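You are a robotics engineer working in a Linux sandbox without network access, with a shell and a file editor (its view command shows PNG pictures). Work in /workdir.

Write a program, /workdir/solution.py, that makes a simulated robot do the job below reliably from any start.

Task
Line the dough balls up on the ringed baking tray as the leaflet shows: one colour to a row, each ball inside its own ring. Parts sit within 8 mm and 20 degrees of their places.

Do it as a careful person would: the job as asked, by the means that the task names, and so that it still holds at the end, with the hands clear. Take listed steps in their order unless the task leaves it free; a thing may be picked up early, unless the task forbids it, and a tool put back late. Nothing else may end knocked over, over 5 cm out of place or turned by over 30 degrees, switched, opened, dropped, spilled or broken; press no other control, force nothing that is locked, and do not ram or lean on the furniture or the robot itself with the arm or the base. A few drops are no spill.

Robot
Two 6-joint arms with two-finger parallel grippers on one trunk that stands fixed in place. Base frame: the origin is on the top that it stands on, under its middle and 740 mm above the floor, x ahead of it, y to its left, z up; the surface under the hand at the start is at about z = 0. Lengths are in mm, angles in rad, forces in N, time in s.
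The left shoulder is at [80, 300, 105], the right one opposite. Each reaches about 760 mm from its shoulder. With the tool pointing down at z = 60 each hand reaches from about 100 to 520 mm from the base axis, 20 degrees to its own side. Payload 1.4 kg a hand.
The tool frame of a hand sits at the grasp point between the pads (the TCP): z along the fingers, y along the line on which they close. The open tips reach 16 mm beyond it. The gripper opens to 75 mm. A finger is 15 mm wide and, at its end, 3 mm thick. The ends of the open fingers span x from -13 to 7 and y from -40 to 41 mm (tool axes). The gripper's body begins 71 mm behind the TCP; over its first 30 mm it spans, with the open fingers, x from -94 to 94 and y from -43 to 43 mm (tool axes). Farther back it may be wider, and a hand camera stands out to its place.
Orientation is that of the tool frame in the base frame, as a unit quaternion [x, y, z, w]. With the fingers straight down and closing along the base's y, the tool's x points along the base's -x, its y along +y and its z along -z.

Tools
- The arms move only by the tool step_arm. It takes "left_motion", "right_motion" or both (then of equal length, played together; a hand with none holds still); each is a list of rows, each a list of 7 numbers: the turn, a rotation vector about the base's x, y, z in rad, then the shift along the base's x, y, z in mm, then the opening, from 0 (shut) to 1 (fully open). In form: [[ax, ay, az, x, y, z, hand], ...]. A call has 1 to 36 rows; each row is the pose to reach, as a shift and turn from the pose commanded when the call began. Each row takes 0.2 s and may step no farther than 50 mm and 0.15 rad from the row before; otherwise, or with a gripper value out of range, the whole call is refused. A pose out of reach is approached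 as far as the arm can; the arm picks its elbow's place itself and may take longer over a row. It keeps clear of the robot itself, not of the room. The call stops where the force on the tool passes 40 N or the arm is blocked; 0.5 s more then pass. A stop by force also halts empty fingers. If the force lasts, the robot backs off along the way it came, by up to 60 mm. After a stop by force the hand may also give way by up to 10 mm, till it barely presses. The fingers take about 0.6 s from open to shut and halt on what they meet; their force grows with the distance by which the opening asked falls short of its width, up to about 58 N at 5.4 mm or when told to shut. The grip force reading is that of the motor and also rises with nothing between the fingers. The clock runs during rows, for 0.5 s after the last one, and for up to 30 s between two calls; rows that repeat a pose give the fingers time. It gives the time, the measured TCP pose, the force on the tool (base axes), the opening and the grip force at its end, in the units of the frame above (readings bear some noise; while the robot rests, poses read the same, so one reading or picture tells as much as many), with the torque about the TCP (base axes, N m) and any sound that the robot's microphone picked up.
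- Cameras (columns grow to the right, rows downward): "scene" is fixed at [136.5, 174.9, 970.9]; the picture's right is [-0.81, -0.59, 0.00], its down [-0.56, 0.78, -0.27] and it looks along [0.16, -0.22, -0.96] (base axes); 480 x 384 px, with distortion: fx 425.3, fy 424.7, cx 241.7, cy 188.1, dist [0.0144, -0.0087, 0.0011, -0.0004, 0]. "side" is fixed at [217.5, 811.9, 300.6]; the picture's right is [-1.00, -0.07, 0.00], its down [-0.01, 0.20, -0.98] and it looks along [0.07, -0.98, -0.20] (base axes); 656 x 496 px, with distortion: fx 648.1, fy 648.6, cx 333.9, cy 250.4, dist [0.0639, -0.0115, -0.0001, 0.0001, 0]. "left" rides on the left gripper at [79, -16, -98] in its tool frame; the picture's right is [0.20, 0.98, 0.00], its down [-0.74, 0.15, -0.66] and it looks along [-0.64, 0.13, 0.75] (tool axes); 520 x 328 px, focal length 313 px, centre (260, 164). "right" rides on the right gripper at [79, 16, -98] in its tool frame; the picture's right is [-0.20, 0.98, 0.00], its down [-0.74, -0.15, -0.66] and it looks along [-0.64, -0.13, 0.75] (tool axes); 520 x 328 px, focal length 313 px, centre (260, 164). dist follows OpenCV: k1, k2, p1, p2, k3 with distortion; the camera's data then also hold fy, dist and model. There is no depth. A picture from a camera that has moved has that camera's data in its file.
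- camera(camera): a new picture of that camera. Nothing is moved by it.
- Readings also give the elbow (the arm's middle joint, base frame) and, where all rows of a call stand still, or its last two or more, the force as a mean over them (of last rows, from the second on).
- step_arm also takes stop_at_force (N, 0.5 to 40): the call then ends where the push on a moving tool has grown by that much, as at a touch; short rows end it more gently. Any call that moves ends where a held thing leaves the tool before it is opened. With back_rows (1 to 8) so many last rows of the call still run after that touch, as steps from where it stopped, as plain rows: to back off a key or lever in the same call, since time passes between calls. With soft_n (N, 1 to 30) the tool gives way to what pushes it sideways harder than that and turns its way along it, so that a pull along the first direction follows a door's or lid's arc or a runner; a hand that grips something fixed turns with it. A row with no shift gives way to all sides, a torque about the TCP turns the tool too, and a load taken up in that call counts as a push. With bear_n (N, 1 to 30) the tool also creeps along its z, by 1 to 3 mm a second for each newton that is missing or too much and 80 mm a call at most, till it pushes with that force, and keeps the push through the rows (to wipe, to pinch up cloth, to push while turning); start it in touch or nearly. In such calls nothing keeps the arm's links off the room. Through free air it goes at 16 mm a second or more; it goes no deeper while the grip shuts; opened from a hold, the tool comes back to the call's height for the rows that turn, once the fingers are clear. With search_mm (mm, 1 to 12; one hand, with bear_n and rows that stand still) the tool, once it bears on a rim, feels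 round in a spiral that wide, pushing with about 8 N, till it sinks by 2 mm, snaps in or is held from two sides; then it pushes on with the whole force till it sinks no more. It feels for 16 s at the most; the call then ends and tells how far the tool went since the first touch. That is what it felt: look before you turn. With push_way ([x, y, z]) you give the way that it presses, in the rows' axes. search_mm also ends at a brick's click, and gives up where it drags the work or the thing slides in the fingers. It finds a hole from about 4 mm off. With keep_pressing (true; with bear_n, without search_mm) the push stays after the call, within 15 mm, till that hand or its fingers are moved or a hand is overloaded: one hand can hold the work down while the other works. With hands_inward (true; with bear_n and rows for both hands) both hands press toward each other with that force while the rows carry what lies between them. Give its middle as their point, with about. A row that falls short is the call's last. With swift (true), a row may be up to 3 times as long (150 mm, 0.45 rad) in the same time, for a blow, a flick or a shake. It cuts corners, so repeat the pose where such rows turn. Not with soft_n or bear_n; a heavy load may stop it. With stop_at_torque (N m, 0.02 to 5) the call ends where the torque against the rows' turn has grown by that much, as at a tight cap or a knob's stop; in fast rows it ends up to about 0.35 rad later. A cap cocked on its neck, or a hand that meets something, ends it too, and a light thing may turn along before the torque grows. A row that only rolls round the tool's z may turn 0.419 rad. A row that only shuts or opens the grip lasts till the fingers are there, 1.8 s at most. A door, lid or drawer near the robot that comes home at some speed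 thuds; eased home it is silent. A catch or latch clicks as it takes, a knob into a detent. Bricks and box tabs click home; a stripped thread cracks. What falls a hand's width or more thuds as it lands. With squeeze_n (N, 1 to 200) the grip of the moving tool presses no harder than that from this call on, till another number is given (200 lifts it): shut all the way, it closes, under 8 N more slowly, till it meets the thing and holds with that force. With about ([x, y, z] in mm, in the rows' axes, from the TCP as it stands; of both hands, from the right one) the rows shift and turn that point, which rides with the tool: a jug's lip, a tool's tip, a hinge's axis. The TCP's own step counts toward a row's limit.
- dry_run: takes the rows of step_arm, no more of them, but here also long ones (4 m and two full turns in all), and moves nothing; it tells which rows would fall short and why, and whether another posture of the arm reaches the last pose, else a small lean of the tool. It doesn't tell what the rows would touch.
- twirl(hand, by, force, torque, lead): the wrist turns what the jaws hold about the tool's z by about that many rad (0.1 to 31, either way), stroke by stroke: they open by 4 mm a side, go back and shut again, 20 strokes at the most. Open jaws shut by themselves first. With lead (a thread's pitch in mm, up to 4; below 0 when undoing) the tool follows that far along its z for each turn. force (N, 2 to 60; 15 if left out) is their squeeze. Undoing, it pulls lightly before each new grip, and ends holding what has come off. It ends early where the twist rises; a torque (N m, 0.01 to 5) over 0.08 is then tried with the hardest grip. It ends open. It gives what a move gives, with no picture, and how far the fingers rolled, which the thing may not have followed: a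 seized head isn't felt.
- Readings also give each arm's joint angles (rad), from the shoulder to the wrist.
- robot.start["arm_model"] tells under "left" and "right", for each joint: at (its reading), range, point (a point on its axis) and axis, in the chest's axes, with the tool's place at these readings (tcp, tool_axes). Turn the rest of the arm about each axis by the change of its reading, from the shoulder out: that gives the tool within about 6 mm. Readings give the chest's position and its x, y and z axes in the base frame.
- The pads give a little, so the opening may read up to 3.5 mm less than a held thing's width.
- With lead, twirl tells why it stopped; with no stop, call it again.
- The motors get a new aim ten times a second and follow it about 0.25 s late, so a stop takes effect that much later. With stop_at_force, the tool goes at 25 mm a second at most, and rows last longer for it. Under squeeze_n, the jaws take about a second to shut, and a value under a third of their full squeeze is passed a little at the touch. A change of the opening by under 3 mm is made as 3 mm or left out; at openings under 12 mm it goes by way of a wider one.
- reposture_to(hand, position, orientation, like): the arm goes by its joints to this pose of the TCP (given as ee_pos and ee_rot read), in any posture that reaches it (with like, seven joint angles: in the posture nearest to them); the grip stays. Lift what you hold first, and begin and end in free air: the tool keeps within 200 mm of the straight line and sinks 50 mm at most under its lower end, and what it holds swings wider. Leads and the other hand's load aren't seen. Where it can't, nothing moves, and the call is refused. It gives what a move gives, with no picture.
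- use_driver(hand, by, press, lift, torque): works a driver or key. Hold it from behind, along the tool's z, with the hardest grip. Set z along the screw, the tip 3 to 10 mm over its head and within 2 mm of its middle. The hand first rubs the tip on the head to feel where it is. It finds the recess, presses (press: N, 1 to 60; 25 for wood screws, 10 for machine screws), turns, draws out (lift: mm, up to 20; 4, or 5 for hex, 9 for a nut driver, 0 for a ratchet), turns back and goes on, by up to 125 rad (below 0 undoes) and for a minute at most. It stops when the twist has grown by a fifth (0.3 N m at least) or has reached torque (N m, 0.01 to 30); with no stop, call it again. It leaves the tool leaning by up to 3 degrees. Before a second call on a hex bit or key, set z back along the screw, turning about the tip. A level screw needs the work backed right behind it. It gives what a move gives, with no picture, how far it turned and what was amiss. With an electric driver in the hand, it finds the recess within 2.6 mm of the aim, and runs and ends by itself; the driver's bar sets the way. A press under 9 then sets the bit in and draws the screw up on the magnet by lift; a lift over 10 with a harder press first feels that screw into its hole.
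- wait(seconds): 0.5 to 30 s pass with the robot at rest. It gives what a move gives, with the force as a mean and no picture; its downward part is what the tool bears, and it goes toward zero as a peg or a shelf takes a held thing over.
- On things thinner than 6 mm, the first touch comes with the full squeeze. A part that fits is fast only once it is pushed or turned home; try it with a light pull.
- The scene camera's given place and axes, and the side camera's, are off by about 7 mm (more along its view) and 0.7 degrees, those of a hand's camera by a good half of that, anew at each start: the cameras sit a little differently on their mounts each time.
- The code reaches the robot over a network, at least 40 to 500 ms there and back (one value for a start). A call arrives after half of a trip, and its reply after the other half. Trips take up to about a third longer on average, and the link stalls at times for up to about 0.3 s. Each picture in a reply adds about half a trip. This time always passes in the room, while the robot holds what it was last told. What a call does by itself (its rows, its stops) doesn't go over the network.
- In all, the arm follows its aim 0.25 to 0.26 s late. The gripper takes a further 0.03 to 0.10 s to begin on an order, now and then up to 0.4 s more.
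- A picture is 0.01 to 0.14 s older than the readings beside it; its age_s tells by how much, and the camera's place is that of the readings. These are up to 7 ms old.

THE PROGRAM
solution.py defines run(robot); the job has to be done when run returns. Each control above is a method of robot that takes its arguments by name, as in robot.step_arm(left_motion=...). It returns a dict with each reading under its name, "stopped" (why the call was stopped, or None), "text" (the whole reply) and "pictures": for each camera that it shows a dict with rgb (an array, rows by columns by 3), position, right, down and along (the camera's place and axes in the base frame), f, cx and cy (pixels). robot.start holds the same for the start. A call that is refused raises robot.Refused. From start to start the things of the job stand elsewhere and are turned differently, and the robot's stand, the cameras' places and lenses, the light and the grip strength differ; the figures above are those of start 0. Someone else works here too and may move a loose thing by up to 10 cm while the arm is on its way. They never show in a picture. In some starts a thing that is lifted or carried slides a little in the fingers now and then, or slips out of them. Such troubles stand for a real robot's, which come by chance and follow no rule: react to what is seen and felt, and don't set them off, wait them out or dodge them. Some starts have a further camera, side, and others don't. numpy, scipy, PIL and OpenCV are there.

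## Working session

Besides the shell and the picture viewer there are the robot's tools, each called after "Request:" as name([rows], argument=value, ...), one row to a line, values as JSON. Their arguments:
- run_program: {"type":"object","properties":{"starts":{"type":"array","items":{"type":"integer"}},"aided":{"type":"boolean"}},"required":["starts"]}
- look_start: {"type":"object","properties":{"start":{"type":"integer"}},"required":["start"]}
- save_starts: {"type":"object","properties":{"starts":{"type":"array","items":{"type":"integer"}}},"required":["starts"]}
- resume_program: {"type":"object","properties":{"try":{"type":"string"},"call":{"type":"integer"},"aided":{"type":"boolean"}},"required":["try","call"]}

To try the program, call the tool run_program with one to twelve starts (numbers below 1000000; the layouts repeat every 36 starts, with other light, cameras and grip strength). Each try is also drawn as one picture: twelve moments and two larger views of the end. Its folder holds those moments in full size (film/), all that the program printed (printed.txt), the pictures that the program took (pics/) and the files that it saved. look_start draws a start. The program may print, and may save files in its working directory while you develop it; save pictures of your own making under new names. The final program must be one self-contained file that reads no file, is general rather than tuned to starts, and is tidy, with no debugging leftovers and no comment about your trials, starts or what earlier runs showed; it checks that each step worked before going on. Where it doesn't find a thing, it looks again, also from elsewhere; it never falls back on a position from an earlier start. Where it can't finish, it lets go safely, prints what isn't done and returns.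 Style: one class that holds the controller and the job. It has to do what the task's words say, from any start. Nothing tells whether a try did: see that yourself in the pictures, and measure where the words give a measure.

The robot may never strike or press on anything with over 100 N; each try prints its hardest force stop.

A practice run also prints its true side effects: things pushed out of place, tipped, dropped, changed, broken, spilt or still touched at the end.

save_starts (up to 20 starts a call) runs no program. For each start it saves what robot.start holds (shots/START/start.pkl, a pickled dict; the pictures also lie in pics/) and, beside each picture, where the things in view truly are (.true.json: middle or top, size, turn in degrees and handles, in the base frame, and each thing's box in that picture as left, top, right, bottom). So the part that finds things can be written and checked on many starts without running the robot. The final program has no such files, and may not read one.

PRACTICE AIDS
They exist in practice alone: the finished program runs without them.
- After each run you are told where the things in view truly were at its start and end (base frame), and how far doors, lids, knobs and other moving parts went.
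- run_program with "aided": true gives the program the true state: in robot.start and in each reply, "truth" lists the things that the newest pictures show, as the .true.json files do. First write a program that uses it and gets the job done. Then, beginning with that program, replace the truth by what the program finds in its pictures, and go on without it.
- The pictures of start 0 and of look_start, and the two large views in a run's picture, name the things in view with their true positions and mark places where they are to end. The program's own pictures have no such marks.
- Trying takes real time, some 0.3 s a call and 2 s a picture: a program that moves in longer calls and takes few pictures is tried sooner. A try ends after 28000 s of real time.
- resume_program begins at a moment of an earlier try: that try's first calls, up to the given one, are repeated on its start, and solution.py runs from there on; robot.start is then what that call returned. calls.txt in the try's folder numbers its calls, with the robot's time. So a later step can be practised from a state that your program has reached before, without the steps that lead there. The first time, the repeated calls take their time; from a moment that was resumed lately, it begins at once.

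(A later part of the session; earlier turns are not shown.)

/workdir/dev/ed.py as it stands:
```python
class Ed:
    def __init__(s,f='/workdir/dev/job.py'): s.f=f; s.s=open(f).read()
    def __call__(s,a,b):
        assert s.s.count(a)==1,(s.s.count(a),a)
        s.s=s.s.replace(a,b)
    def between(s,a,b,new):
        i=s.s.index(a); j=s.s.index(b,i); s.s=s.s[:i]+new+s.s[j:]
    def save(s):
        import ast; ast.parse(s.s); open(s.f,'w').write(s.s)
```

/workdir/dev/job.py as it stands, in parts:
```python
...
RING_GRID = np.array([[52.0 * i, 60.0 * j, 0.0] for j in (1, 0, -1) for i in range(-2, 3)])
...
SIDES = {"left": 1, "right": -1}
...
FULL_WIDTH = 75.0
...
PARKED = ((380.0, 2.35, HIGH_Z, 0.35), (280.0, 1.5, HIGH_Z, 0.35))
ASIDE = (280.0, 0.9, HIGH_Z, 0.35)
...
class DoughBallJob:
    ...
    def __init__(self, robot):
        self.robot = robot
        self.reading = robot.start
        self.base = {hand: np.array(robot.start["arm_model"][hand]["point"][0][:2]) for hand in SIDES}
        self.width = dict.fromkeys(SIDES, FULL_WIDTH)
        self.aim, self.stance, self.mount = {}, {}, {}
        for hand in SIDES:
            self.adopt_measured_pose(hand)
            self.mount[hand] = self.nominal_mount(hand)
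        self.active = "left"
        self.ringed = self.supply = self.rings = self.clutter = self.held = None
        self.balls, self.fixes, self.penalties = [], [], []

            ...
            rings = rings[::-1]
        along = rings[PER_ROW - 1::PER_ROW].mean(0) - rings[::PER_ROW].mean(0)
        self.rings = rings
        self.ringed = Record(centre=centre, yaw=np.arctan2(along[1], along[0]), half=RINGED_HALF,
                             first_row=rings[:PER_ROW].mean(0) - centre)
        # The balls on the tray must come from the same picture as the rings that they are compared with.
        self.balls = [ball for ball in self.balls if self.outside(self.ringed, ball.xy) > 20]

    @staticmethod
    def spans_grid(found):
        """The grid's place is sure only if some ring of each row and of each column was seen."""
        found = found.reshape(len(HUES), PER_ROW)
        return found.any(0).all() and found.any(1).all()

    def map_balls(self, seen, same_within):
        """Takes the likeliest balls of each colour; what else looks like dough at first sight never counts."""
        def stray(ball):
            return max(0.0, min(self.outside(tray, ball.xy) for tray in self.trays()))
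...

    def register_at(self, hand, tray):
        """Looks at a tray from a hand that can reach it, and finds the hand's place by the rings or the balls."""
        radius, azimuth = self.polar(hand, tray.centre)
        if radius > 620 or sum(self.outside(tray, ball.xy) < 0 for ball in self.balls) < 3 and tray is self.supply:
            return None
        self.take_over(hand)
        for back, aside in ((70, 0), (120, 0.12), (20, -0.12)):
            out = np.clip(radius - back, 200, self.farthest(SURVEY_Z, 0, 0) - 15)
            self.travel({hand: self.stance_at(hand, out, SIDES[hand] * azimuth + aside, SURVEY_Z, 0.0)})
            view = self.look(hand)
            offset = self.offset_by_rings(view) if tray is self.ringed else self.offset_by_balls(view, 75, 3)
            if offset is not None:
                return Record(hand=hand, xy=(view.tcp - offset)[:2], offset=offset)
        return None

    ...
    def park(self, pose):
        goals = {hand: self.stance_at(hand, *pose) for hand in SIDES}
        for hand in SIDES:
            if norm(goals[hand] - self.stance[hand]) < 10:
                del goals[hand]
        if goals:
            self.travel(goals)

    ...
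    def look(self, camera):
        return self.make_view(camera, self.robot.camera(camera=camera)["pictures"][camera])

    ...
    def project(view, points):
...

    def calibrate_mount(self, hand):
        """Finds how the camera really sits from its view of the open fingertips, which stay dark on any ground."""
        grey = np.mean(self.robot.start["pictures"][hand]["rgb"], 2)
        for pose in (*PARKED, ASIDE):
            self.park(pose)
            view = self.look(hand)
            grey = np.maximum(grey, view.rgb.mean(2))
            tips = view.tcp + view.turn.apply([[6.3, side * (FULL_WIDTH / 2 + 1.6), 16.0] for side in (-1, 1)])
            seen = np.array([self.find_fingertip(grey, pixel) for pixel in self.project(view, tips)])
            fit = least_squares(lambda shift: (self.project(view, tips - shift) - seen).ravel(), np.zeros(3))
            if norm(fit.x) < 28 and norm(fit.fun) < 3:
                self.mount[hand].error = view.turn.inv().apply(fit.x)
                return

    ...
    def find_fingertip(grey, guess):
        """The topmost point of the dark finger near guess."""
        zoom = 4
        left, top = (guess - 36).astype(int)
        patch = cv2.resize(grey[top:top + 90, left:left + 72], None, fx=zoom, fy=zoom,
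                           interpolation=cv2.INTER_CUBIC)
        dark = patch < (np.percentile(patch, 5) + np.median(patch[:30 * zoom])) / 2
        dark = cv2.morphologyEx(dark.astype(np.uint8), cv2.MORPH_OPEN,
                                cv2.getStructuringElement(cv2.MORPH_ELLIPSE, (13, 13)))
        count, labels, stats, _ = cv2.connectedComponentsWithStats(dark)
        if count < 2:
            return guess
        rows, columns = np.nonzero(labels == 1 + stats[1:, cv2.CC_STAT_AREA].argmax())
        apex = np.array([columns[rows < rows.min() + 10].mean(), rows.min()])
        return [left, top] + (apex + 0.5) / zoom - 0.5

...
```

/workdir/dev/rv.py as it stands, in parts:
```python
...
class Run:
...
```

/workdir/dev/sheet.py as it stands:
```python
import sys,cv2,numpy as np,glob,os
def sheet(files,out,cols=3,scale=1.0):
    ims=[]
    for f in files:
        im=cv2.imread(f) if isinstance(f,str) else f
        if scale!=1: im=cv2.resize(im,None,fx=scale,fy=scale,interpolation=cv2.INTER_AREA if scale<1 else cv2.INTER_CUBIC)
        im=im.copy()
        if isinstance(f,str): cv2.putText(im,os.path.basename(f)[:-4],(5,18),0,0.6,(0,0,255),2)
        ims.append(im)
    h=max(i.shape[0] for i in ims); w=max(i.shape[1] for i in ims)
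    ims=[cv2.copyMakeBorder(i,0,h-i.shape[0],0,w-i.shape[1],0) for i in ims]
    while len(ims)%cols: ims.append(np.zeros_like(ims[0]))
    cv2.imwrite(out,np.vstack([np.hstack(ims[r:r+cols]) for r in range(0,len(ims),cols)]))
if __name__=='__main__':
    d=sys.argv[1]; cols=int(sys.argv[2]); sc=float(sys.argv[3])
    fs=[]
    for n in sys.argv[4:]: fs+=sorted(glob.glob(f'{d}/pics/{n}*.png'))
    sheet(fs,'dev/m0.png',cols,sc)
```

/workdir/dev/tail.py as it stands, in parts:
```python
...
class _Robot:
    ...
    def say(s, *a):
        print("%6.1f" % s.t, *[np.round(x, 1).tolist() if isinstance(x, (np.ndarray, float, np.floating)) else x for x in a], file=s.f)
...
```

View /workdir/dev/m0.png

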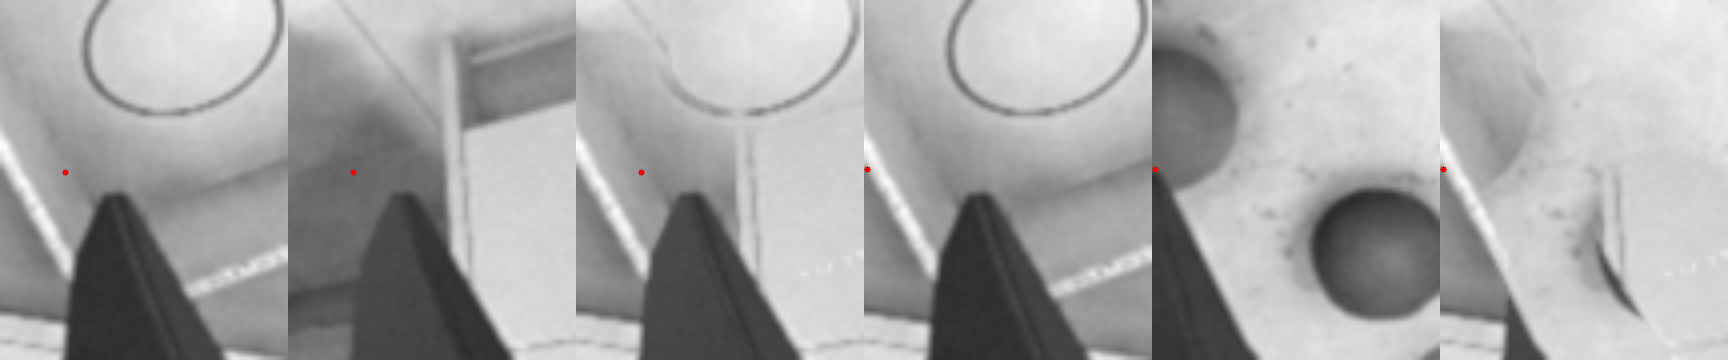

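```bash
cd /workdir; cat > dev/q.py <<'E'
from ed import Ed
rep=Ed()
rep('''        for hand in SIDES:
            self.calibrate_mount(hand)
''','''        views = {hand: [] for hand in SIDES}
        for pose in (ASIDE, *reversed(PARKED)):
            self.park(pose)
            for hand in SIDES:
                views[hand].append(self.look(hand))
        for hand in SIDES:
            self.calibrate_mount(hand, views[hand])
''')
rep.between('    def calibrate_mount(self, hand):','    @staticmethod\n    def find_fingertip','''    def calibrate_mount(self, hand, views):
        """Finds how the camera really sits from where it sees the open fingertips.

        Blending pictures of different grounds leaves only the fingers dark.
        """
        pictures = [self.robot.start["pictures"][hand]["rgb"]] + [view.rgb for view in views]
        greys = np.sort(np.mean(pictures, 3), 0)
        view = views[0]
        tips = view.tcp + view.turn.apply([[6.3, side * (FULL_WIDTH / 2 + 1.6), 16.0] for side in (-1, 1)])
        seen = np.median([[self.find_fingertip(blend, pixel) for pixel in self.project(view, tips)]
                          for blend in (greys[-1], greys[-2], greys.mean(0))], 0)
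        fit = least_squares(lambda shift: (self.project(view, tips - shift) - seen).ravel(), np.zeros(3))
        if norm(fit.x) < 25 and norm(fit.fun) < 3:
            self.mount[hand].error = view.turn.inv().apply(fit.x)

''')
rep('''        dark = patch < (np.percentile(patch, 5) + np.median(patch[:30 * zoom])) / 2
''','''        dark = patch < 0.55 * np.percentile(patch, 5) + 0.45 * np.median(patch[:30 * zoom])
''')
rep.save()
s=open('/workdir/dev/tail.py').read()
a=s.index('    def calibrate_mount'); b=s.index('    def register_at')
s=s[:a]+'''    def calibrate_mount(s, hand, views):
        s.tips = []; super().calibrate_mount(hand, views); s.robot.say("MOUNT", hand, s.mount[hand].error); s.robot.say("TIPS spread", np.ptp(np.reshape(s.tips, (3, 4)), axis=0))
    def find_fingertip(s, *a):
        s.tips.append(super().find_fingertip(*a)); return s.tips[-1]
'''+s[b:]
open('/workdir/dev/tail.py','w').write(s)
E
python3 dev/q.py; cat dev/job.py dev/tail.py > solution.py; python3 -c "import solution"
cat > dev/dev.py <<'E'
"""measured against true deviation from the ring after each set-down of an aided run"""
import sys; sys.path.insert(0,'/workdir/dev')
from rv import *
import os,re
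for d in sorted(glob.glob('/workdir/runs/'+sys.argv[1]+'*')):
    R=Run(os.path.basename(d)); A=[]
    for blk in open(d+'/trace.txt').read().split(' MOVE ')[1:]:
        m=re.search(r'width (\d+) 29.5',blk); e=re.search(r'END True dev (\[.*?\])',blk)
        if not m or not e or 'ring None' in blk: continue
        n0=int(m[1]); n=min(k for k in R.file if k>n0); h=blk.split()[0]; P=[]
        for k in (n0,n):
            T=R.by[k][3]['truth']; T=T['things'] if isinstance(T,dict) else T
            p=np.array(R.by[n0-1][3][h+'_ee_pos']) if not P else P[0]
            P.append(np.array(min((t for t in T if 'ball' in t['name']),key=lambda t:norm(np.array(t['centre'])-p))['centre']))
        t=[t for t in R.start['truth'] if 'ringed' in t['name']][0]
        rings=np.array(t['centre'])+Rotation.from_euler('z',t['yaw'],degrees=True).apply(RING_GRID)
        dd=(P[1]-rings)[:,:2]; dd=dd[norm(dd,axis=1).argmin()]; me=np.array(eval(e[1]))
        A.append([norm(me),norm(dd),norm(me-dd)])
        if norm(me)>4.3: print('  ',n,h,blk.split()[1],'measured',me,'true',dd,'moved',P[1]-P[0],re.findall(r'raw-prior (\[.*?\] [\d.]+)',blk)[-1],re.findall(r'own .*? vis [\d.]+',blk)[-1])
    A=np.array(A); print(d[-11:],'mean measured/true/diff',A.mean(0),'max',A.max(0))
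E
python3 dev/dev.py 029_start3[125]; python3 dev/dev.py 028_start23;  python3 dev/dev.py 029_start27
```

```text
029_start31 mean measured/true/diff [0.93 1.35 0.83] max [2.09 2.54 1.3 ]
029_start32 mean measured/true/diff [1.67 1.85 0.53] max [2.67 3.24 1.11]
029_start35 mean measured/true/diff [1.45 1.43 0.47] max [3.54 3.7  1.2 ]
028_start23 mean measured/true/diff [1.14 1.43 0.8 ] max [3.41 4.14 1.65]
029_start27 mean measured/true/diff [1.97 1.9  1.28] max [3.45 3.37 2.37]
```

```bash
cd /workdir && wc -l dev/job.py && sed -n 1,380p dev/job.py
```

```text
1082 dev/job.py
"""Lines the dough balls up on the ringed baking tray, one colour to a row.

The scene camera gives a coarse map of the trays and the balls. Each pick and
each set-down is then steered by the camera on the hand. A ball that no arm can
take all the way is put down where both arms reach, and the other arm takes it on.
Lengths are in mm and angles in rad. A stance is (x, y, z, lean, roll): the TCP,
how far the fingers point away from the arm's base, and their turn about themselves.
"""
from itertools import product
from types import SimpleNamespace as Record

import cv2
import numpy as np
from numpy.linalg import norm
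from scipy.ndimage import binary_fill_holes, gaussian_filter1d, map_coordinates, maximum_filter
from scipy.optimize import least_squares
from scipy.sparse.csgraph import connected_components
from scipy.spatial.transform import Rotation

UP = np.array([0.0, 0.0, 1.0])

# The leaflet: colours (with their hues) in the order of its steps, from the far row to the near one.
HUES = {"yellow": 13.0, "green": -29.0, "brown": 35.0}
PER_ROW = 5
RING_COLOURS = [colour for colour in HUES for _ in range(PER_ROW)]

# The things.
BALL_AXES = np.array([13.4, 13.4, 12.5])
SQUEEZED_AXES = np.array([13.48, 12.75, 12.58])
FLOOR_Z, RIM_Z = 3.0, 29.0
BALL_Z = FLOOR_Z + BALL_AXES[2]
RING_RADIUS = 19.8
RING_GRID = np.array([[52.0 * i, 60.0 * j, 0.0] for j in (1, 0, -1) for i in range(-2, 3)])
RINGED_HALF = np.array([144.5, 109.5])
SUPPLY_HALF = np.array([140.0, 140.0])
IN_RING = 5.0

# The robot.
SIDES = {"left": 1, "right": -1}
SHOULDER_OUT, SHOULDER_Z = 20.0, 105.0
UPPER_ARM, FOREARM, HAND_LENGTH, TCP_OFFSET = 264.0, 252.3, 240.3, 44.0
WRIST_BEND = np.radians(12)
FULL_WIDTH = 75.0
LEAST_STEP, LEAST_STEP_ASKED = 3.0, 2.2
FINGERS_DOWN = Rotation.from_quat([0, 1, 0, 0])
FINGER_EDGE = [(-5, 16), (7, 16), (-13, 7), (-2, 7), (8, 7), (-20, 0), (-6, 0), (8, 0),
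               (-25, -8), (-8, -8), (9, -8), (-33, -20), (9, -20)]
HAND_OUTLINE = [(-94, -45, -85), (-94, 0, -85), (-94, 45, -85), (-44, -60, -85), (-44, 60, -85),
                (8, -60, -85), (8, 60, -85), (50, 0, -110), (100, -20, -105), (100, 20, -105)]
# How near to its own base the left hand gets, by roll in degrees; the right hand is its mirror image.
NEAR_LIMIT = ((-105, -88, -60, -45, -30, -15, 0, 15, 33, 50, 70, 88, 105),
              (152, 139, 129, 119, 108, 124, 164, 163, 136, 126, 132, 140, 153))
# By how much a hand may be turned otherwise than it reads.
YAW_ERRORS = np.radians(np.arange(-10, 11, 2))
TILT_ERRORS = list(product(np.radians([-5, -2.5, 0, 2.5, 5]), repeat=2))

# How a ball is handled. The grip squeezes it with about 1 N.
GRIP_POINT = np.array([-2.0, 0.0, 9.3])
OPEN_WIDTH, GRIP_WIDTH = 46.0, 25.5
LOW_Z, HOVER_Z, SURVEY_Z, HIGH_Z = BALL_Z + GRIP_POINT[2], 70.0, 100.0, 200.0
ATTITUDES = np.radians(list(product((-10, -5, 0, 5, 10, 16),
                                    (0, 15, -15, 33, -33, 50, -50, 70, -70, 88, -88, 105, -105))))
EXTRA_MOVE_COST = 3.0

# Poses about an arm's base: radius, azimuth (outward positive), height and lean.
PARKED = ((380.0, 2.35, HIGH_Z, 0.35), (280.0, 1.5, HIGH_Z, 0.35))
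ASIDE = (280.0, 0.9, HIGH_Z, 0.35)
SEARCH = [(210.0, azimuth, 170.0, 0.0) for azimuth in (1.1, 0.4, -0.3, -0.9)]


class DoughBallJob:
    """The controller and the job. A step that goes wrong raises RuntimeError."""

    def __init__(self, robot):
        self.robot = robot
        self.reading = robot.start
        self.base = {hand: np.array(robot.start["arm_model"][hand]["point"][0][:2]) for hand in SIDES}
        self.width = dict.fromkeys(SIDES, FULL_WIDTH)
        self.aim, self.stance, self.mount = {}, {}, {}
        for hand in SIDES:
            self.adopt_measured_pose(hand)
            self.mount[hand] = self.nominal_mount(hand)
        self.active = "left"
        self.ringed = self.supply = self.rings = self.clutter = self.held = None
        self.balls, self.fixes, self.penalties = [], [], []

    # ------------------------------------------------------------------ the job

    def run(self):
        try:
            self.prepare()
            self.work()
        except (RuntimeError, self.robot.Refused) as trouble:
            print(f"Cannot go on: {trouble}.")
            self.let_go()
        self.report()

    def prepare(self):
        views = {hand: [] for hand in SIDES}
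        for pose in (ASIDE, *reversed(PARKED)):
            self.park(pose)
            for hand in SIDES:
                views[hand].append(self.look(hand))
        for hand in SIDES:
            self.calibrate_mount(hand, views[hand])
        self.survey()
        if self.supply is None or self.rings is None:
            raise RuntimeError("the trays are nowhere to be seen")
        self.register_hands()

    def work(self):
        """Moves balls till a fresh survey finds nothing left to do."""
        setbacks, surveyed = 0, False
        for _ in range(100):
            move = self.next_move() if setbacks < 15 else None
            if move is None and surveyed:
                return
            surveyed = move is None or not self.attempt(move)
            if surveyed:
                setbacks += 1
                self.survey()
                if setbacks % 3 == 0 and move is not None and self.rings is not None:
                    self.register_hands()
        self.survey()

    def attempt(self, move):
        """Carries out one move; if it fails, lets go and makes that way of doing it less attractive."""
        place, attitude = move.ball.xy, move.pick
        try:
            self.pick(move)
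            place, attitude = move.goal, move.place
            self.put_down(move.hand, move.goal, move.place, move.ring)
            return True
        except RuntimeError as trouble:
            print(f"Looking again: {trouble}.")
            alike = abs(ATTITUDES[:, 1] - ATTITUDES[attitude, 1]) < 0.4
            self.penalties.append(Record(hand=move.hand, xy=place, cost=1.5 * alike))
            self.let_go()
            return False

    def let_go(self):
        """Puts back what is still held, opens the fingers and lifts them clear."""
        hand = self.active
        try:
            if self.held is not None:
                self.lift(hand)
                self.put_down(hand, self.held.ball.xy, self.held.attitude, None)
        except (RuntimeError, self.robot.Refused) as trouble:
            print(f"Could not put the ball back: {trouble}.")
        try:
            if self.held is not None:
                low = LOW_Z + 2 + self.offset(hand, self.stance[hand][:2])[2]
                self.shift(hand, (low - self.stance[hand][2]) * UP)
        except (RuntimeError, self.robot.Refused) as trouble:
            print(f"Could not lower the ball: {trouble}.")
        self.held = None
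        try:
            self.release(hand)
            self.lift(hand)
        except (RuntimeError, self.robot.Refused) as trouble:
            print(f"Could not lift the hand: {trouble}.")

    def report(self):
        missing = [RING_COLOURS[ring] for ring in self.empty_rings()]
        if not missing:
            print("Done: each ball lies in a ring of its colour's row.")
        for colour in HUES:
            if colour in missing:
                print(f"Not done: the {colour} row lacks {missing.count(colour)} of its {PER_ROW} balls.")

    # ------------------------------------------------------------------ picking and putting down

    def pick(self, move):
        hand, ball = move.hand, move.ball
        self.travel({hand: self.stance_over(hand, ball.xy, move.pick)})
        view = self.look(hand)
        centre = self.identify(view, ball)
        height = BALL_Z + self.offset(hand, ball.xy)[2]
        for _ in range(8):
            centre = self.at_height(view, centre, np.clip(centre[2], height - 9, height + 9))
            miss = centre - view.tcp - view.turn.apply(GRIP_POINT)
            if (abs(view.turn.inv().apply(miss)) < (2.5, 2.5, 2.0)).all():
                break
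            self.close_in(hand, miss, pause_height=20.0)
            view = self.look(hand)
            centre = self.follow(view, ball.colour, centre)
        else:
            raise RuntimeError(f"the fingers do not come to rest round the {ball.colour} ball")
        self.fixes.append(Record(hand=hand, xy=ball.xy, offset=centre - np.r_[ball.xy, BALL_Z]))
        self.grip(hand)
        in_tool = view.turn.inv().apply(centre - view.tcp) * (1, 0, 1)
        self.held = Record(ball=ball, attitude=move.pick, in_tool=in_tool, gripped_at=in_tool[0])
        self.lift(hand)

    def put_down(self, hand, goal, attitude, ring):
        """Sets the held ball down at goal on the map, by the printed ring if there is one."""
        ball = self.held.ball
        self.travel({hand: self.stance_over(hand, goal, attitude)})
        view = self.look(hand)
        centre = self.find_held_ball(view)
        rest = np.r_[goal, BALL_Z] + self.local_offset(view, goal)
        if ring is not None:
            tray = self.find_ring(view, ring, rest - BALL_AXES[2] * UP)
            rest = tray.origin + BALL_AXES[2] * tray.turn.apply(UP)
        for other in self.find_balls(view):
            apart = norm(self.project(view, other.centre) - self.project(view, centre))
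            if other.roundness > 0.5 and apart > 18 and norm(other.centre - rest) < 33:
                raise RuntimeError("another ball lies where this one is to go")
        floor = -np.inf
        for count in range(8):
            rest[2] = max(rest[2], floor)
            depth = self.held.in_tool[2]
            # The ball is let go just above the floor, but with the fingertips clear of it.
            miss = rest + max(0.0 if ring is None else 0.7, GRIP_POINT[2] - 1.5 - depth) * UP - centre
            if norm(miss[:2]) < 2.0 + 0.3 * count and -1.4 - 0.2 * count < miss[2] < 1.5 + 0.3 * count:
                break
            self.close_in(hand, miss, pause_height=12.0)
            view = self.look(hand)
            centre = self.find_held_ball(view)
            if ring is not None:
                tray = self.follow_ring(view, ring, tray)
                rest = tray.origin + BALL_AXES[2] * tray.turn.apply(UP)
            # A ball that is pushed up between the fingers has met the floor.
            if self.held.in_tool[2] < depth - 1.2 and centre[2] < rest[2] + 6:
                floor = centre[2]
        else:
            raise RuntimeError(f"the {ball.colour} ball does not come to rest over its place")
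        self.release(hand)
        self.held, ball.xy = None, goal
        self.lift(hand)
        view = self.look(hand)
        centre = self.follow(view, ball.colour, rest)
        if ring is not None:
            self.fixes.append(Record(hand=hand, xy=goal, offset=rest - np.r_[goal, BALL_Z]))
            tray = self.follow_ring(view, ring, tray)
            rest = tray.origin + BALL_AXES[2] * tray.turn.apply(UP)
            centre = self.at_height(view, centre, rest[2])
        ball.xy = goal + (centre - rest)[:2]

    def close_in(self, hand, miss, pause_height):
        """One step toward a place below; it pauses above it till the hand is well over it."""
        across, drop = norm(miss[:2]), -miss[2]
        stay = 0.0
        if drop > pause_height + 10 or (across > 7 and drop > 5):
            stay = min(drop, pause_height)
        gain = 1.0 if drop - stay > 5 else 0.75
        self.shift(hand, gain * (miss + stay * UP))
        if self.reading[f"{hand}_ee_pos"][2] - self.stance[hand][2] > 5.5:
            raise RuntimeError("the fingers rest on something")

    def lift(self, hand):
        """Straight up: the joints' friction pushes a rising hand outward, so it aims a little inward."""
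        rise = HOVER_Z - self.stance[hand][2]
        if rise > 5:
            inward = self.base[hand] - self.stance[hand][:2]
            self.shift(hand, np.r_[3 * inward / norm(inward), rise])

    def identify(self, view, ball):
        """The middle of this ball in a hand's view, provided its neighbours lie as the map has them."""
        seen = [other for other in self.find_balls(view) if other.roundness > 0.6]
        expected = ball.xy + self.local_offset(view, ball.xy)[:2]
        matches = [other for other in seen if other.colour == ball.colour and norm(other.centre[:2] - expected) < 25]
        if not matches:
            raise RuntimeError(f"the {ball.colour} ball is no longer where it was")
        centre = min(matches, key=lambda other: norm(other.centre[:2] - expected)).centre
        for other in seen:
            apart = (other.centre - centre)[:2]
            if norm(apart) < 50 and all(norm(known.xy - ball.xy - apart) > 12 for known in self.balls):
                raise RuntimeError(f"another ball has come near the {ball.colour} one")
        return centre

    def follow(self, view, colour, centre):
        """Finds a resting ball again. Its size gives its distance only roughly, so the old height counts too."""
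        ball = self.refit_ball(view, centre, np.diag(BALL_AXES))
        if ball is None or ball.colour != colour or norm(ball.centre - centre) > 15:
            raise RuntimeError(f"the {colour} ball is no longer under the hand")
        return self.at_height(view, ball.centre, centre[2] + np.clip(0.6 * (ball.centre[2] - centre[2]), -2.5, 2.5))

    def find_held_ball(self, view):
        """The middle of the ball between the fingers, where it may have slid."""
        held = self.held
        centre = view.tcp + view.turn.apply(held.in_tool)
        ball = self.refit_ball(view, centre, view.turn.as_matrix() * SQUEEZED_AXES)
        if ball is None or ball.colour != held.ball.colour or norm(ball.centre - centre) > 20:
            if self.reading[f"{view.camera}_grasp_force"] > 0.5:
                return centre
            self.held = None
            raise RuntimeError(f"the {held.ball.colour} ball has left the fingers")
        # A ball slides mostly along the fingers, so its bearing tells more than its size.
        eye, seen = view.turn.inv().apply([view.position - view.tcp, ball.centre - view.tcp])
        x = np.clip(held.gripped_at, seen[0] - 2.5, seen[0] + 2.5)
        held.in_tool = eye + (seen - eye) * (x - eye[0]) / (seen[0] - eye[0])
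        return view.tcp + view.turn.apply(held.in_tool)

    def find_ring(self, view, ring, expected):
        """The pose of the tray about this ring, provided it lies as the map has it."""
        lines, grid = self.dark_lines(view), RING_GRID - RING_GRID[ring]
        tray = self.search_rings(view, lines, expected, 140, grid, self.ringed.yaw + YAW_ERRORS, TILT_ERRORS, near=22)
        if norm(tray.origin - expected) > 22:
            raise RuntimeError("the ringed tray is no longer where it was")
        return self.follow_ring(view, ring, tray)

    def follow_ring(self, view, ring, tray):
        tray = self.fit_rings(view, self.dark_lines(view), RING_GRID - RING_GRID[ring], tray.origin, tray.turn)
        missed = tray.found[ring] < 0.5 * tray.visible[ring] - 0.15
        if missed or tray.found.sum() < max(0.8, 0.5 * tray.visible[tray.visible > 0.7].sum()):
            raise RuntimeError("the rings are not where they were")
        return tray

    # ------------------------------------------------------------------ the map

    def viewpoints(self):
        """Views of the table: from the scene camera with the arms out of the way, then from the hands."""
        for pose in PARKED:
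            self.park(pose)
            yield self.look("scene")
        for hand in SIDES:
            for pose in SEARCH:
                self.travel({hand: self.stance_at(hand, *pose)})
                yield self.look(hand)
            self.travel({hand: self.stance_at(hand, *PARKED[0])})

    def survey(self):
        """Maps the trays and the balls anew, from as many viewpoints as it takes."""
        self.balls, self.rings = [], None
        for view in self.viewpoints():
            seen = [Record(colour=ball.colour, roundness=ball.roundness, xy=self.on_map(view, ball.centre, BALL_Z))
                    for ball in self.find_balls(view) if ball.roundness > 0.6]
            if self.supply is None:
                self.map_supply_tray(seen)
            if self.rings is None:
                self.map_ringed_tray(view, seen)
            if self.supply is not None:
                self.map_balls(seen, 12 if view.camera == "scene" else 40)
            if self.rings is not None and len(self.balls) == len(RING_GRID):
                break
        self.park(PARKED[0])

    def on_map(self, view, point, z):
        xy = self.at_height(view, point, z)[:2]
        return xy - self.offset(view.camera, xy)[:2] if view.camera in SIDES else xy

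    def map_supply_tray(self, seen):
        """The balls start evenly spread over their tray, so their outline gives its middle and turn."""
        if len(seen) < 12:
            return
        places = np.array([ball.xy for ball in seen], np.float32)
        _, labels = connected_components(norm(places[:, None] - places, axis=2) < 80)
        batch = places[labels == np.bincount(labels).argmax()]
        if len(batch) < 12:
            return
        outlines = [cv2.minAreaRect(np.delete(batch, stray, 0)) for stray in range(len(batch))]
        centre, _, degrees = min(outlines, key=lambda outline: outline[1][0] * outline[1][1])
        self.supply = Record(centre=np.array(centre), yaw=np.radians(degrees), half=SUPPLY_HALF)

    def map_ringed_tray(self, view, seen):
        """Finds the grid of rings. A ball hides part of its ring, so it vouches for it."""
        lines = self.dark_lines(view)
        middle, half = (view.tcp[:2], 400) if view.camera in SIDES else ((300, 0), 800)
        guess = self.search_rings(view, lines, np.r_[middle, FLOOR_Z], half, RING_GRID,
                                  np.radians(np.arange(0, 180, 2)), [(0, 0)])
        tray = self.fit_rings(view, lines, RING_GRID, guess.origin, guess.turn)
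        rings = np.array([self.on_map(view, ring, FLOOR_Z) for ring in tray.origin + tray.turn.apply(RING_GRID)])
        sure = (tray.found > 0.45) | [any(norm(ball.xy - ring) < 8 for ball in seen) for ring in rings]
        if sure.sum() < 10 or not self.spans_grid(sure):
            return
        centre = rings.mean(0)
        # The tray is the same both ways round: the first row is the far one, and stays the same row.
        ahead = centre if self.ringed is None else self.ringed.first_row
        if (rings[:PER_ROW].mean(0) - centre) @ ahead < 0:
            rings = rings[::-1]
        along = rings[PER_ROW - 1::PER_ROW].mean(0) - rings[::PER_ROW].mean(0)
        self.rings = rings
        self.ringed = Record(centre=centre, yaw=np.arctan2(along[1], along[0]), half=RINGED_HALF,
                             first_row=rings[:PER_ROW].mean(0) - centre)
        # The balls on the tray must come from the same picture as the rings that they are compared with.
        self.balls = [ball for ball in self.balls if self.outside(self.ringed, ball.xy) > 20]

    @staticmethod
    def spans_grid(found):
```

```bash
cd /workdir && sed -n 380,760p dev/job.py
```

```text
    def spans_grid(found):
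        """The grid's place is sure only if some ring of each row and of each column was seen."""
        found = found.reshape(len(HUES), PER_ROW)
        return found.any(0).all() and found.any(1).all()

    def map_balls(self, seen, same_within):
        """Takes the likeliest balls of each colour; what else looks like dough at first sight never counts."""
        def stray(ball):
            return max(0.0, min(self.outside(tray, ball.xy) for tray in self.trays()))

        for ball in sorted(seen, key=lambda ball: stray(ball) + 100 * (1 - ball.roundness)):
            alike = [known for known in self.balls if known.colour == ball.colour]
            known = alike + [other for other in self.clutter or [] if other.colour == ball.colour]
            likely = stray(ball) == 0 or (stray(ball) < 150 and ball.roundness > 0.85)
            if likely and len(alike) < PER_ROW and all(norm(ball.xy - other.xy) > same_within for other in known):
                self.balls.append(ball)
        if self.clutter is None:
            self.clutter = [ball for ball in seen if stray(ball) > 0 and all(ball is not known for known in self.balls)]

    def register_hands(self):
        """Learns how far each hand's readings lie from the map, provided nothing is moved meanwhile."""
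        for _ in range(3):
            rings, balls = self.rings, self.balls
            visits = [(self.register_at(hand, tray), tray) for hand, tray in product(SIDES, self.trays())]
            self.survey()
            if self.rings is None:
                return
            stayed = [any(norm(ball.xy - old.xy) < 6 for old in balls) for ball in self.balls]
            if norm(self.rings - rings, axis=1).max() < 6 and stayed.count(False) < 3:
                break
        for new, tray in visits:
            if new is not None:
                self.fixes = [fix for fix in self.fixes if fix.hand != new.hand or self.outside(tray, fix.xy) > 0]
        self.fixes += [new for new, _ in visits if new is not None]

    def register_at(self, hand, tray):
        """Looks at a tray from a hand that can reach it, and finds the hand's place by the rings or the balls."""
        radius, azimuth = self.polar(hand, tray.centre)
        if radius > 620 or sum(self.outside(tray, ball.xy) < 0 for ball in self.balls) < 3 and tray is self.supply:
            return None
        self.take_over(hand)
        for back, aside in ((70, 0), (120, 0.12), (20, -0.12)):
            out = np.clip(radius - back, 200, self.farthest(SURVEY_Z, 0, 0) - 15)
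            self.travel({hand: self.stance_at(hand, out, SIDES[hand] * azimuth + aside, SURVEY_Z, 0.0)})
            view = self.look(hand)
            offset = self.offset_by_rings(view) if tray is self.ringed else self.offset_by_balls(view, 75, 3)
            if offset is not None:
                return Record(hand=hand, xy=(view.tcp - offset)[:2], offset=offset)
        return None

    def offset_by_rings(self, view):
        """The hand's offset from the map by the whole grid of rings; None if that is in doubt."""
        lines = self.dark_lines(view)
        middle = np.r_[self.ringed.centre, FLOOR_Z] + self.offset(view.camera, self.ringed.centre)
        tray = self.search_rings(view, lines, middle, 210, RING_GRID, self.ringed.yaw + YAW_ERRORS, TILT_ERRORS)
        tray = self.fit_rings(view, lines, RING_GRID, tray.origin, tray.turn)
        if not self.spans_grid(tray.found > 0.45) or norm(tray.origin - middle) > 75:
            return None
        on_tray = Rotation.from_euler("z", self.ringed.yaw).apply(tray.turn.inv().apply(view.tcp - tray.origin))
        return view.tcp - on_tray - np.r_[self.ringed.centre, FLOOR_Z]

    def offset_by_balls(self, view, slack, least):
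        """The hand's offset from the map by the pattern of the balls round it; None if too few of them fit."""
        carried = view.tcp + view.turn.apply(GRIP_POINT)
        seen = [ball for ball in self.find_balls(view) if ball.roundness > 0.7 and 25 < norm(ball.centre - carried) < 240]
        pairs = [(known.xy, (ball.centre - view.tcp)[:2]) for known in self.balls for ball in seen
                 if known.colour == ball.colour and (self.held is None or known is not self.held.ball)]
        if not pairs:
            return None
        places, aways = np.transpose(pairs, (1, 0, 2))
        expected = self.offset(view.camera, view.tcp[:2])
        best = Record(score=-np.inf, count=0)
        for yaw in YAW_ERRORS:
            offsets = view.tcp[:2] + aways @ self.plane_turn(yaw) - places
            surprise = norm(offsets - expected[:2], axis=1) / slack
            agree = (norm(offsets[:, None] - offsets, axis=2) < 10) & (surprise < 1)
            for group in agree[agree.any(1)]:
                score = group.sum() - offsets[group].std(0).sum() / 10 - surprise[group].mean() / 2 - 2 * abs(yaw)
                if score > best.score:
                    offset = np.average(offsets[group], 0, 1 / (30 + norm(aways[group], axis=1)) ** 2)
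                    best = Record(score=score, count=group.sum(), offset=np.r_[offset, expected[2]])
        return best.offset if best.count >= max(least, 0.5 * len(seen)) else None

    def local_offset(self, view, xy):
        offset = self.offset_by_balls(view, 28, 2)
        return self.offset(view.camera, xy) if offset is None else offset

    def offset(self, hand, xy):
        """How far the hand's readings lie from the map here, going by the visits nearby."""
        if not self.fixes:
            return np.zeros(3)
        weights = [(1 if fix.hand == hand else 0.002) / (40 + norm(fix.xy - xy)) ** 3 for fix in self.fixes]
        return np.average([fix.offset for fix in self.fixes], 0, weights)

    def trays(self):
        return [tray for tray in (self.supply, self.ringed) if tray is not None]

    @staticmethod
    def plane_turn(yaw):
        """Row vectors times this matrix are turned by yaw."""
        return np.array([[np.cos(yaw), np.sin(yaw)], [-np.sin(yaw), np.cos(yaw)]])

    def outside(self, tray, xy):
        """How far points lie outside a tray's rim; below zero inside it."""
        return (abs((xy - tray.centre) @ self.plane_turn(-tray.yaw)) - tray.half).max(-1)

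    def home_of(self, ball):
        """The ring of its own row that the ball lies in, if any."""
        if self.rings is None:
            return None
        distances = norm(self.rings - ball.xy, axis=1)
        ring = int(distances.argmin())
        return ring if distances[ring] < IN_RING and RING_COLOURS[ring] == ball.colour else None

    def empty_rings(self):
        filled = [self.home_of(ball) for ball in self.balls]
        return [ring for ring in range(len(RING_GRID)) if ring not in filled]

    # ------------------------------------------------------------------ planning

    def next_move(self):
        """The next move for the first row that can be taken further, checked by dry runs."""
        for colour in HUES if self.rings is not None else ():
            for _ in range(40):
                move = self.plan_row(colour)
                if move is None:
                    break
                self.take_over(move.hand)
                if self.reaches(move.hand, move.ball.xy, move.pick) and self.reaches(move.hand, move.goal, move.place):
                    return move
        return None

    def plan_row(self, colour):
        """Each loose ball's cheapest way into the row; of these the cheapest, with the active hand first."""
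        goals = [Record(xy=self.rings[ring], ring=ring) for ring in self.empty_rings() if RING_COLOURS[ring] == colour]
        loose = [ball for ball in self.balls if ball.colour == colour and self.home_of(ball) is None]
        if not goals or not loose:
            return None
        cache, stages, moves = {}, None, []
        for ball in loose:
            move = self.cheapest_move(ball, goals, cache)
            if move.cost > EXTRA_MOVE_COST + 2:
                stages = stages or self.stages(colour, goals, cache)
                move = min(move, self.cheapest_relay(ball, stages, cache), key=lambda move: move.cost)
            moves.append(move)
        moves = [move for move in moves if np.isfinite(move.cost)]
        if not moves:
            return self.clear_the_way(goals, loose, cache)
        return min(moves, key=lambda move: move.cost + 10 * (move.hand != self.active))

    def cheapest_move(self, ball, goals, cache, hands=SIDES):
        """The best hand, goal and pair of attitudes; the ball must end as upright as it lay."""
        tilt = ATTITUDES[:, :1] * np.c_[np.cos(ATTITUDES[:, 1]), np.sin(ATTITUDES[:, 1])]
        tipping = np.degrees(norm(tilt[:, None] - tilt, axis=2))
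        change = np.where(tipping < 10.5, (tipping / 6) ** 2, np.inf) + 0.15 * abs(ATTITUDES[:, 1:] - ATTITUDES[:, 1])
        best = Record(cost=np.inf)
        for hand in hands:
            pick = self.grip_costs(hand, ball.xy, [ball], cache)
            arrive = pick[:, None] + change
            for goal in goals if np.isfinite(pick).any() else ():
                place = self.grip_costs(hand, goal.xy, [ball, getattr(goal, "occupant", None)], cache)
                total = arrive + place + getattr(goal, "onward", 0.0)
                first, second = np.unravel_index(total.argmin(), total.shape)
                if total[first, second] < best.cost:
                    best = Record(cost=total[first, second], hand=hand, ball=ball, pick=first, place=second,
                                  goal=goal.xy, ring=goal.ring, stage=goal)
        return best

    def free_spots(self, colour):
        """Places on either tray where a ball of this colour can wait."""
        grid = np.array(list(product(np.linspace(-104, 104, 14), repeat=2))) @ self.plane_turn(self.supply.yaw)
        spots = [Record(xy=xy, ring=None) for xy in self.supply.centre + grid]
        spots += [Record(xy=xy, ring=ring) for ring, xy in enumerate(self.rings) if RING_COLOURS[ring] != colour]
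        return [spot for spot in spots if all(norm(spot.xy - ball.xy) > 44 for ball in self.balls)]

    def stages(self, colour, goals, cache):
        """Places from which a ball gets into the row in one move, with what that and clearing them costs."""
        spots = self.free_spots(colour)
        for spot in spots:
            spot.onward = EXTRA_MOVE_COST + self.cheapest_move(spot, goals, cache).cost
        for ball in self.balls:
            if ball.colour == colour and self.home_of(ball) is not None:
                first = self.cheapest_move(ball, goals, cache)
                spots.append(Record(xy=ball.xy, ring=None, occupant=ball, first=first, onward=EXTRA_MOVE_COST + first.cost))
            elif ball.colour != colour and self.home_of(ball) is None:
                onward = self.cheapest_move(ball, goals, cache).cost
                if np.isfinite(onward):
                    first = self.move_aside(ball, goals, cache)
                    spots.append(Record(xy=ball.xy, ring=None, occupant=ball, first=first,
                                        onward=2 * EXTRA_MOVE_COST + first.cost + onward))
        return [spot for spot in spots if np.isfinite(spot.onward)]

    def cheapest_relay(self, ball, stages, cache):
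        """The first move of the ball's best way by a stage: its own, or that of the ball lying there."""
        move = self.cheapest_move(ball, stages, cache)
        if np.isfinite(move.cost) and hasattr(move.stage, "first"):
            return Record(**{**vars(move.stage.first), "cost": move.cost})
        return move

    def move_aside(self, ball, goals, cache):
        spots = [spot for spot in self.free_spots(ball.colour) if all(norm(spot.xy - goal.xy) > 45 for goal in goals)]
        return self.cheapest_move(ball, spots, cache)

    def clear_the_way(self, goals, loose, cache):
        """Moves aside a ball that lies too near an empty ring or a ball that is wanted."""
        moves = [self.move_aside(ball, goals, cache) for ball in self.balls
                 if any(ball is not other and norm(ball.xy - other.xy) < 42 for other in goals + loose)]
        return min((move for move in moves if np.isfinite(move.cost)), key=lambda move: move.cost, default=None)

    def grip_costs(self, hand, xy, ignored, cache):
        """How awkward each attitude is for holding a ball at xy; infinite where it cannot be done."""
        near = [ball for ball in self.balls if norm(ball.xy - xy) < 75 and all(ball is not other for other in ignored)]
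        key = (hand, *xy, *map(id, near))
        if key not in cache:
            cache[key] = self.reach_costs(hand, xy)
            if np.isfinite(cache[key]).any():
                cache[key] += self.clearance_costs(hand, xy, near)
        return cache[key]

    @staticmethod
    def tightness(room, least, enough, scale):
        return np.where(room < least, np.inf, (np.maximum(enough - room, 0) / scale) ** 2)

    def reach_costs(self, hand, xy):
        lean, roll = ATTITUDES.T
        radius, _ = self.polar(hand, xy + self.offset(hand, xy)[:2])
        nearest = np.interp(np.degrees(SIDES[hand] * roll), *NEAR_LIMIT) + lean * (50 + 70 * np.cos(roll) ** 4)
        return (self.tightness(self.farthest(HOVER_Z, lean, roll) - radius, 5, 55, 25)
                + self.tightness(radius - nearest, -4, 45, 22)
                + (max(radius - 430, 0) / 60) ** 2
                + (lean / 0.25) ** 2 + (lean * np.sin(roll) / 0.07) ** 2 + (roll / 2) ** 2
                + sum(item.cost for item in self.penalties if item.hand == hand and norm(item.xy - xy) < 15))

    def clearance_costs(self, hand, xy, near):
        """Keeps the open fingers off other balls and the rims, and the hand off the pole and the other base."""
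        stances = np.c_[np.tile(np.r_[xy, LOW_Z], (len(ATTITUDES), 1)), ATTITUDES]
        turns = self.orientation(hand, stances).as_matrix().transpose(0, 2, 1)
        edge = [(x, side * (OPEN_WIDTH / 2 + out * (3 + 0.27 * (16 - z))), z)
                for (x, z), side, out in product(FINGER_EDGE, (-1, 1), (0, 1))]
        fingers = np.r_[xy, BALL_Z] + (edge - GRIP_POINT) @ turns
        room = [norm(fingers - np.r_[ball.xy, BALL_Z], axis=2) - BALL_AXES[0] for ball in near]
        room += [np.hypot(self.outside(tray, fingers[..., :2]), np.maximum(fingers[..., 2] - RIM_Z, 0)) - 2
                 for tray in self.trays()]
        for tray in self.trays():
            across = self.outside(tray, fingers[..., :2]) * self.outside(tray, xy) < 0
            room.append(np.where(across & (fingers[..., 2] < RIM_Z), -1.0, np.inf))
        if any(norm(ball.xy - xy) < 24 for ball in near):
            return np.full(len(ATTITUDES), np.inf)
        body = (xy + self.offset(hand, xy)[:2]) + (np.array(HAND_OUTLINE, float) @ turns)[..., :2]
        posts = np.minimum(norm(body, axis=2), norm(body - self.base[hand] * (1, -1), axis=2) - 30)
        return self.tightness(np.min(room, (0, 2)), 0.5, 10, 3.5) + self.tightness(posts.min(1), 25, 70, 25)

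    def reaches(self, hand, xy, attitude):
        """Asks the robot whether the hand gets there; if not, that attitude is ruled out there."""
        over = self.stance_over(hand, xy, attitude)
        way = self.route(hand, over)
        low = over - np.r_[0, 0, HOVER_Z - LOW_Z + 2, 0, 0]
        inward = np.r_[self.base[hand] - over[:2], 0, 0, 0] / self.polar(hand, over)[0]
        stances = np.vstack([way[np.linspace(0, len(way) - 1, 24).astype(int)], low, low + 2 * inward])
        if "short" not in self.robot.dry_run(**{f"{hand}_motion": self.rows(hand, stances)})["text"]:
            return True
        self.penalties.append(Record(hand=hand, xy=xy, cost=np.where(np.arange(len(ATTITUDES)) == attitude, np.inf, 0)))
        return False

    # ------------------------------------------------------------------ moving

    def polar(self, hand, points):
        x, y = np.moveaxis(points[..., :2] - self.base[hand], -1, 0)
        return np.hypot(x, y), np.arctan2(y, x)

    def stance_at(self, hand, radius, azimuth, z, lean):
        xy = self.base[hand] + radius * np.array([np.cos(azimuth), SIDES[hand] * np.sin(azimuth)])
        return np.r_[xy, z, lean, 0.0]

    def stance_over(self, hand, xy, attitude):
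        return np.r_[xy + self.offset(hand, xy)[:2], HOVER_Z, ATTITUDES[attitude]]

    def orientation(self, hand, stances):
        """The tool's turn at these stances, with the wrist in the plane of the arm."""
        radius, azimuth = self.polar(hand, stances)
        lean, roll = stances[:, 3], stances[:, 4]
        heading = azimuth - np.arcsin(np.clip(TCP_OFFSET * np.sin(roll) / radius, -1, 1))
        return (Rotation.from_euler("ZY", np.c_[heading, -lean]) * FINGERS_DOWN
                * Rotation.from_rotvec(roll[:, None] * UP))

    @staticmethod
    def farthest(z, lean, roll):
        """The greatest distance of the TCP from the arm's base."""
        ahead, aside = TCP_OFFSET * np.cos(roll), TCP_OFFSET * np.sin(roll)
        height = z + ahead * np.sin(lean) + HAND_LENGTH * np.cos(lean) - SHOULDER_Z
        slope = np.minimum(np.arcsin(height / (UPPER_ARM + FOREARM)) - 0.15, WRIST_BEND + lean)
        upper = np.sqrt(np.maximum(UPPER_ARM ** 2 - (height - FOREARM * np.sin(slope)) ** 2, 0))
        wrist = SHOULDER_OUT + upper + FOREARM * np.cos(slope)
        return np.hypot(wrist - ahead * np.cos(lean) + HAND_LENGTH * np.sin(lean), aside)

    def leg(self, hand, start, goal):
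        """Stances from start to goal: straight as seen from above, but bent to stay within reach."""
        share = np.linspace(0, 1, 100)
        stances = start + share[:, None] * (goal - start)
        (first, heading), (last, final) = self.polar(hand, start), self.polar(hand, goal)
        sweep = min(abs(final - heading), 2.6) / np.pi
        radius = np.sinc(sweep) / ((1 - share) * np.sinc(sweep * (1 - share)) / first + share * np.sinc(sweep * share) / last)
        leeway = 2 * norm((goal - start) * (1, 1, 0, 100, 100)) * np.c_[share, 1 - share]
        inner = np.minimum(200 + 0.4 * np.maximum(stances[:, 2] - HOVER_Z, 0), ((first, last) + leeway).min(1))
        outer = np.maximum(self.farthest(*stances[:, 2:].T) - 15, ((first, last) - leeway).max(1))
        radius, azimuth = np.minimum(np.maximum(radius, inner), outer), heading + share * (final - heading)
        stances[:, :2] = self.base[hand] + radius[:, None] * np.c_[np.cos(azimuth), np.sin(azimuth)]
        return stances

    def route(self, hand, goal):
        """Low over the trays; to and from anywhere else by a swing high above the table."""
        start = self.stance[hand]
        points = [start, goal]
        if max(start[2], goal[2]) > 150:
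            points[1:1] = [self.stance_at(hand, 280.0, SIDES[hand] * self.polar(hand, end)[1], HIGH_Z, 0.3)
                           for end in (start, goal) if end[2] <= 150]
        return np.vstack([self.leg(hand, *ends) for ends in zip(points, points[1:])])

    def paced(self, hand, way, stride):
        """Picks one stance per row along the way, easing in and out."""
        turns = self.orientation(hand, way)
        effort = np.maximum(norm(np.diff(way[:, :3], axis=0), axis=1) / stride,
                            (turns[1:] * turns[:-1].inv()).magnitude() / 0.135)
        done = np.r_[0, np.cumsum(effort + 1e-6)]
        for count in range(1, 200):
            steps = np.minimum(1, np.minimum(0.45 * np.arange(1, count + 1), 0.3 * np.arange(count, 0, -1)))
            if steps.sum() >= done[-1]:
                break
        marks = np.cumsum(steps) / steps.sum() * done[-1]
        return np.array([np.interp(marks, done, column) for column in way.T]).T

    def travel(self, goals):
        self.go(lambda: {hand: self.paced(hand, self.route(hand, goal), 44.0) for hand, goal in goals.items()})

    def shift(self, hand, step):
        goal = self.stance[hand] + np.r_[step, 0, 0]
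        self.go(lambda: {hand: self.paced(hand, np.linspace(self.stance[hand], goal, 10), 14.0)})

    def go(self, plan_ways):
        """Follows the planned ways. A light grip can feel like a lost ball, so then it looks, and goes on."""
        for _ in range(4):
            fault = self.play(plan_ways())
            if not fault:
                return
            if "left the tool" not in fault:
                break
            if self.held is not None:
                self.find_held_ball(self.look(self.active))
        raise RuntimeError(f"the move was cut short ({fault})")

    def park(self, pose):
        goals = {hand: self.stance_at(hand, *pose) for hand in SIDES}
        for hand in SIDES:
            if norm(goals[hand] - self.stance[hand]) < 10:
                del goals[hand]
        if goals:
            self.travel(goals)

    def take_over(self, hand):
        """Gives the table to this hand; the other one steps aside."""
        for other in SIDES:
            if other != hand and self.stance[other][2] < 150:
                self.travel({other: self.stance_at(other, *ASIDE)})
        self.active, self.width[hand] = hand, OPEN_WIDTH

    def grip(self, hand):
        """Takes a ball without denting it.

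        Fingers that meet a thing wider than the opening asked may snap at it. So they halt just short of the
        ball and take it with the gripper's least step, which goes farther than the step that is asked for.
        Longer moves end on a coarse scale, which a least step shifts.
        """
        near = GRIP_WIDTH + LEAST_STEP
        for count in range(6):
            width = self.set_width(hand, near)
            if abs(width - near) < 0.52 + 0.05 * count:
                width = self.set_width(hand, min(width, near) - LEAST_STEP_ASKED)
                if width < GRIP_WIDTH + 1:
                    return
            self.set_width(hand, max(width, near) + LEAST_STEP_ASKED)
            self.set_width(hand, near + 9)
```

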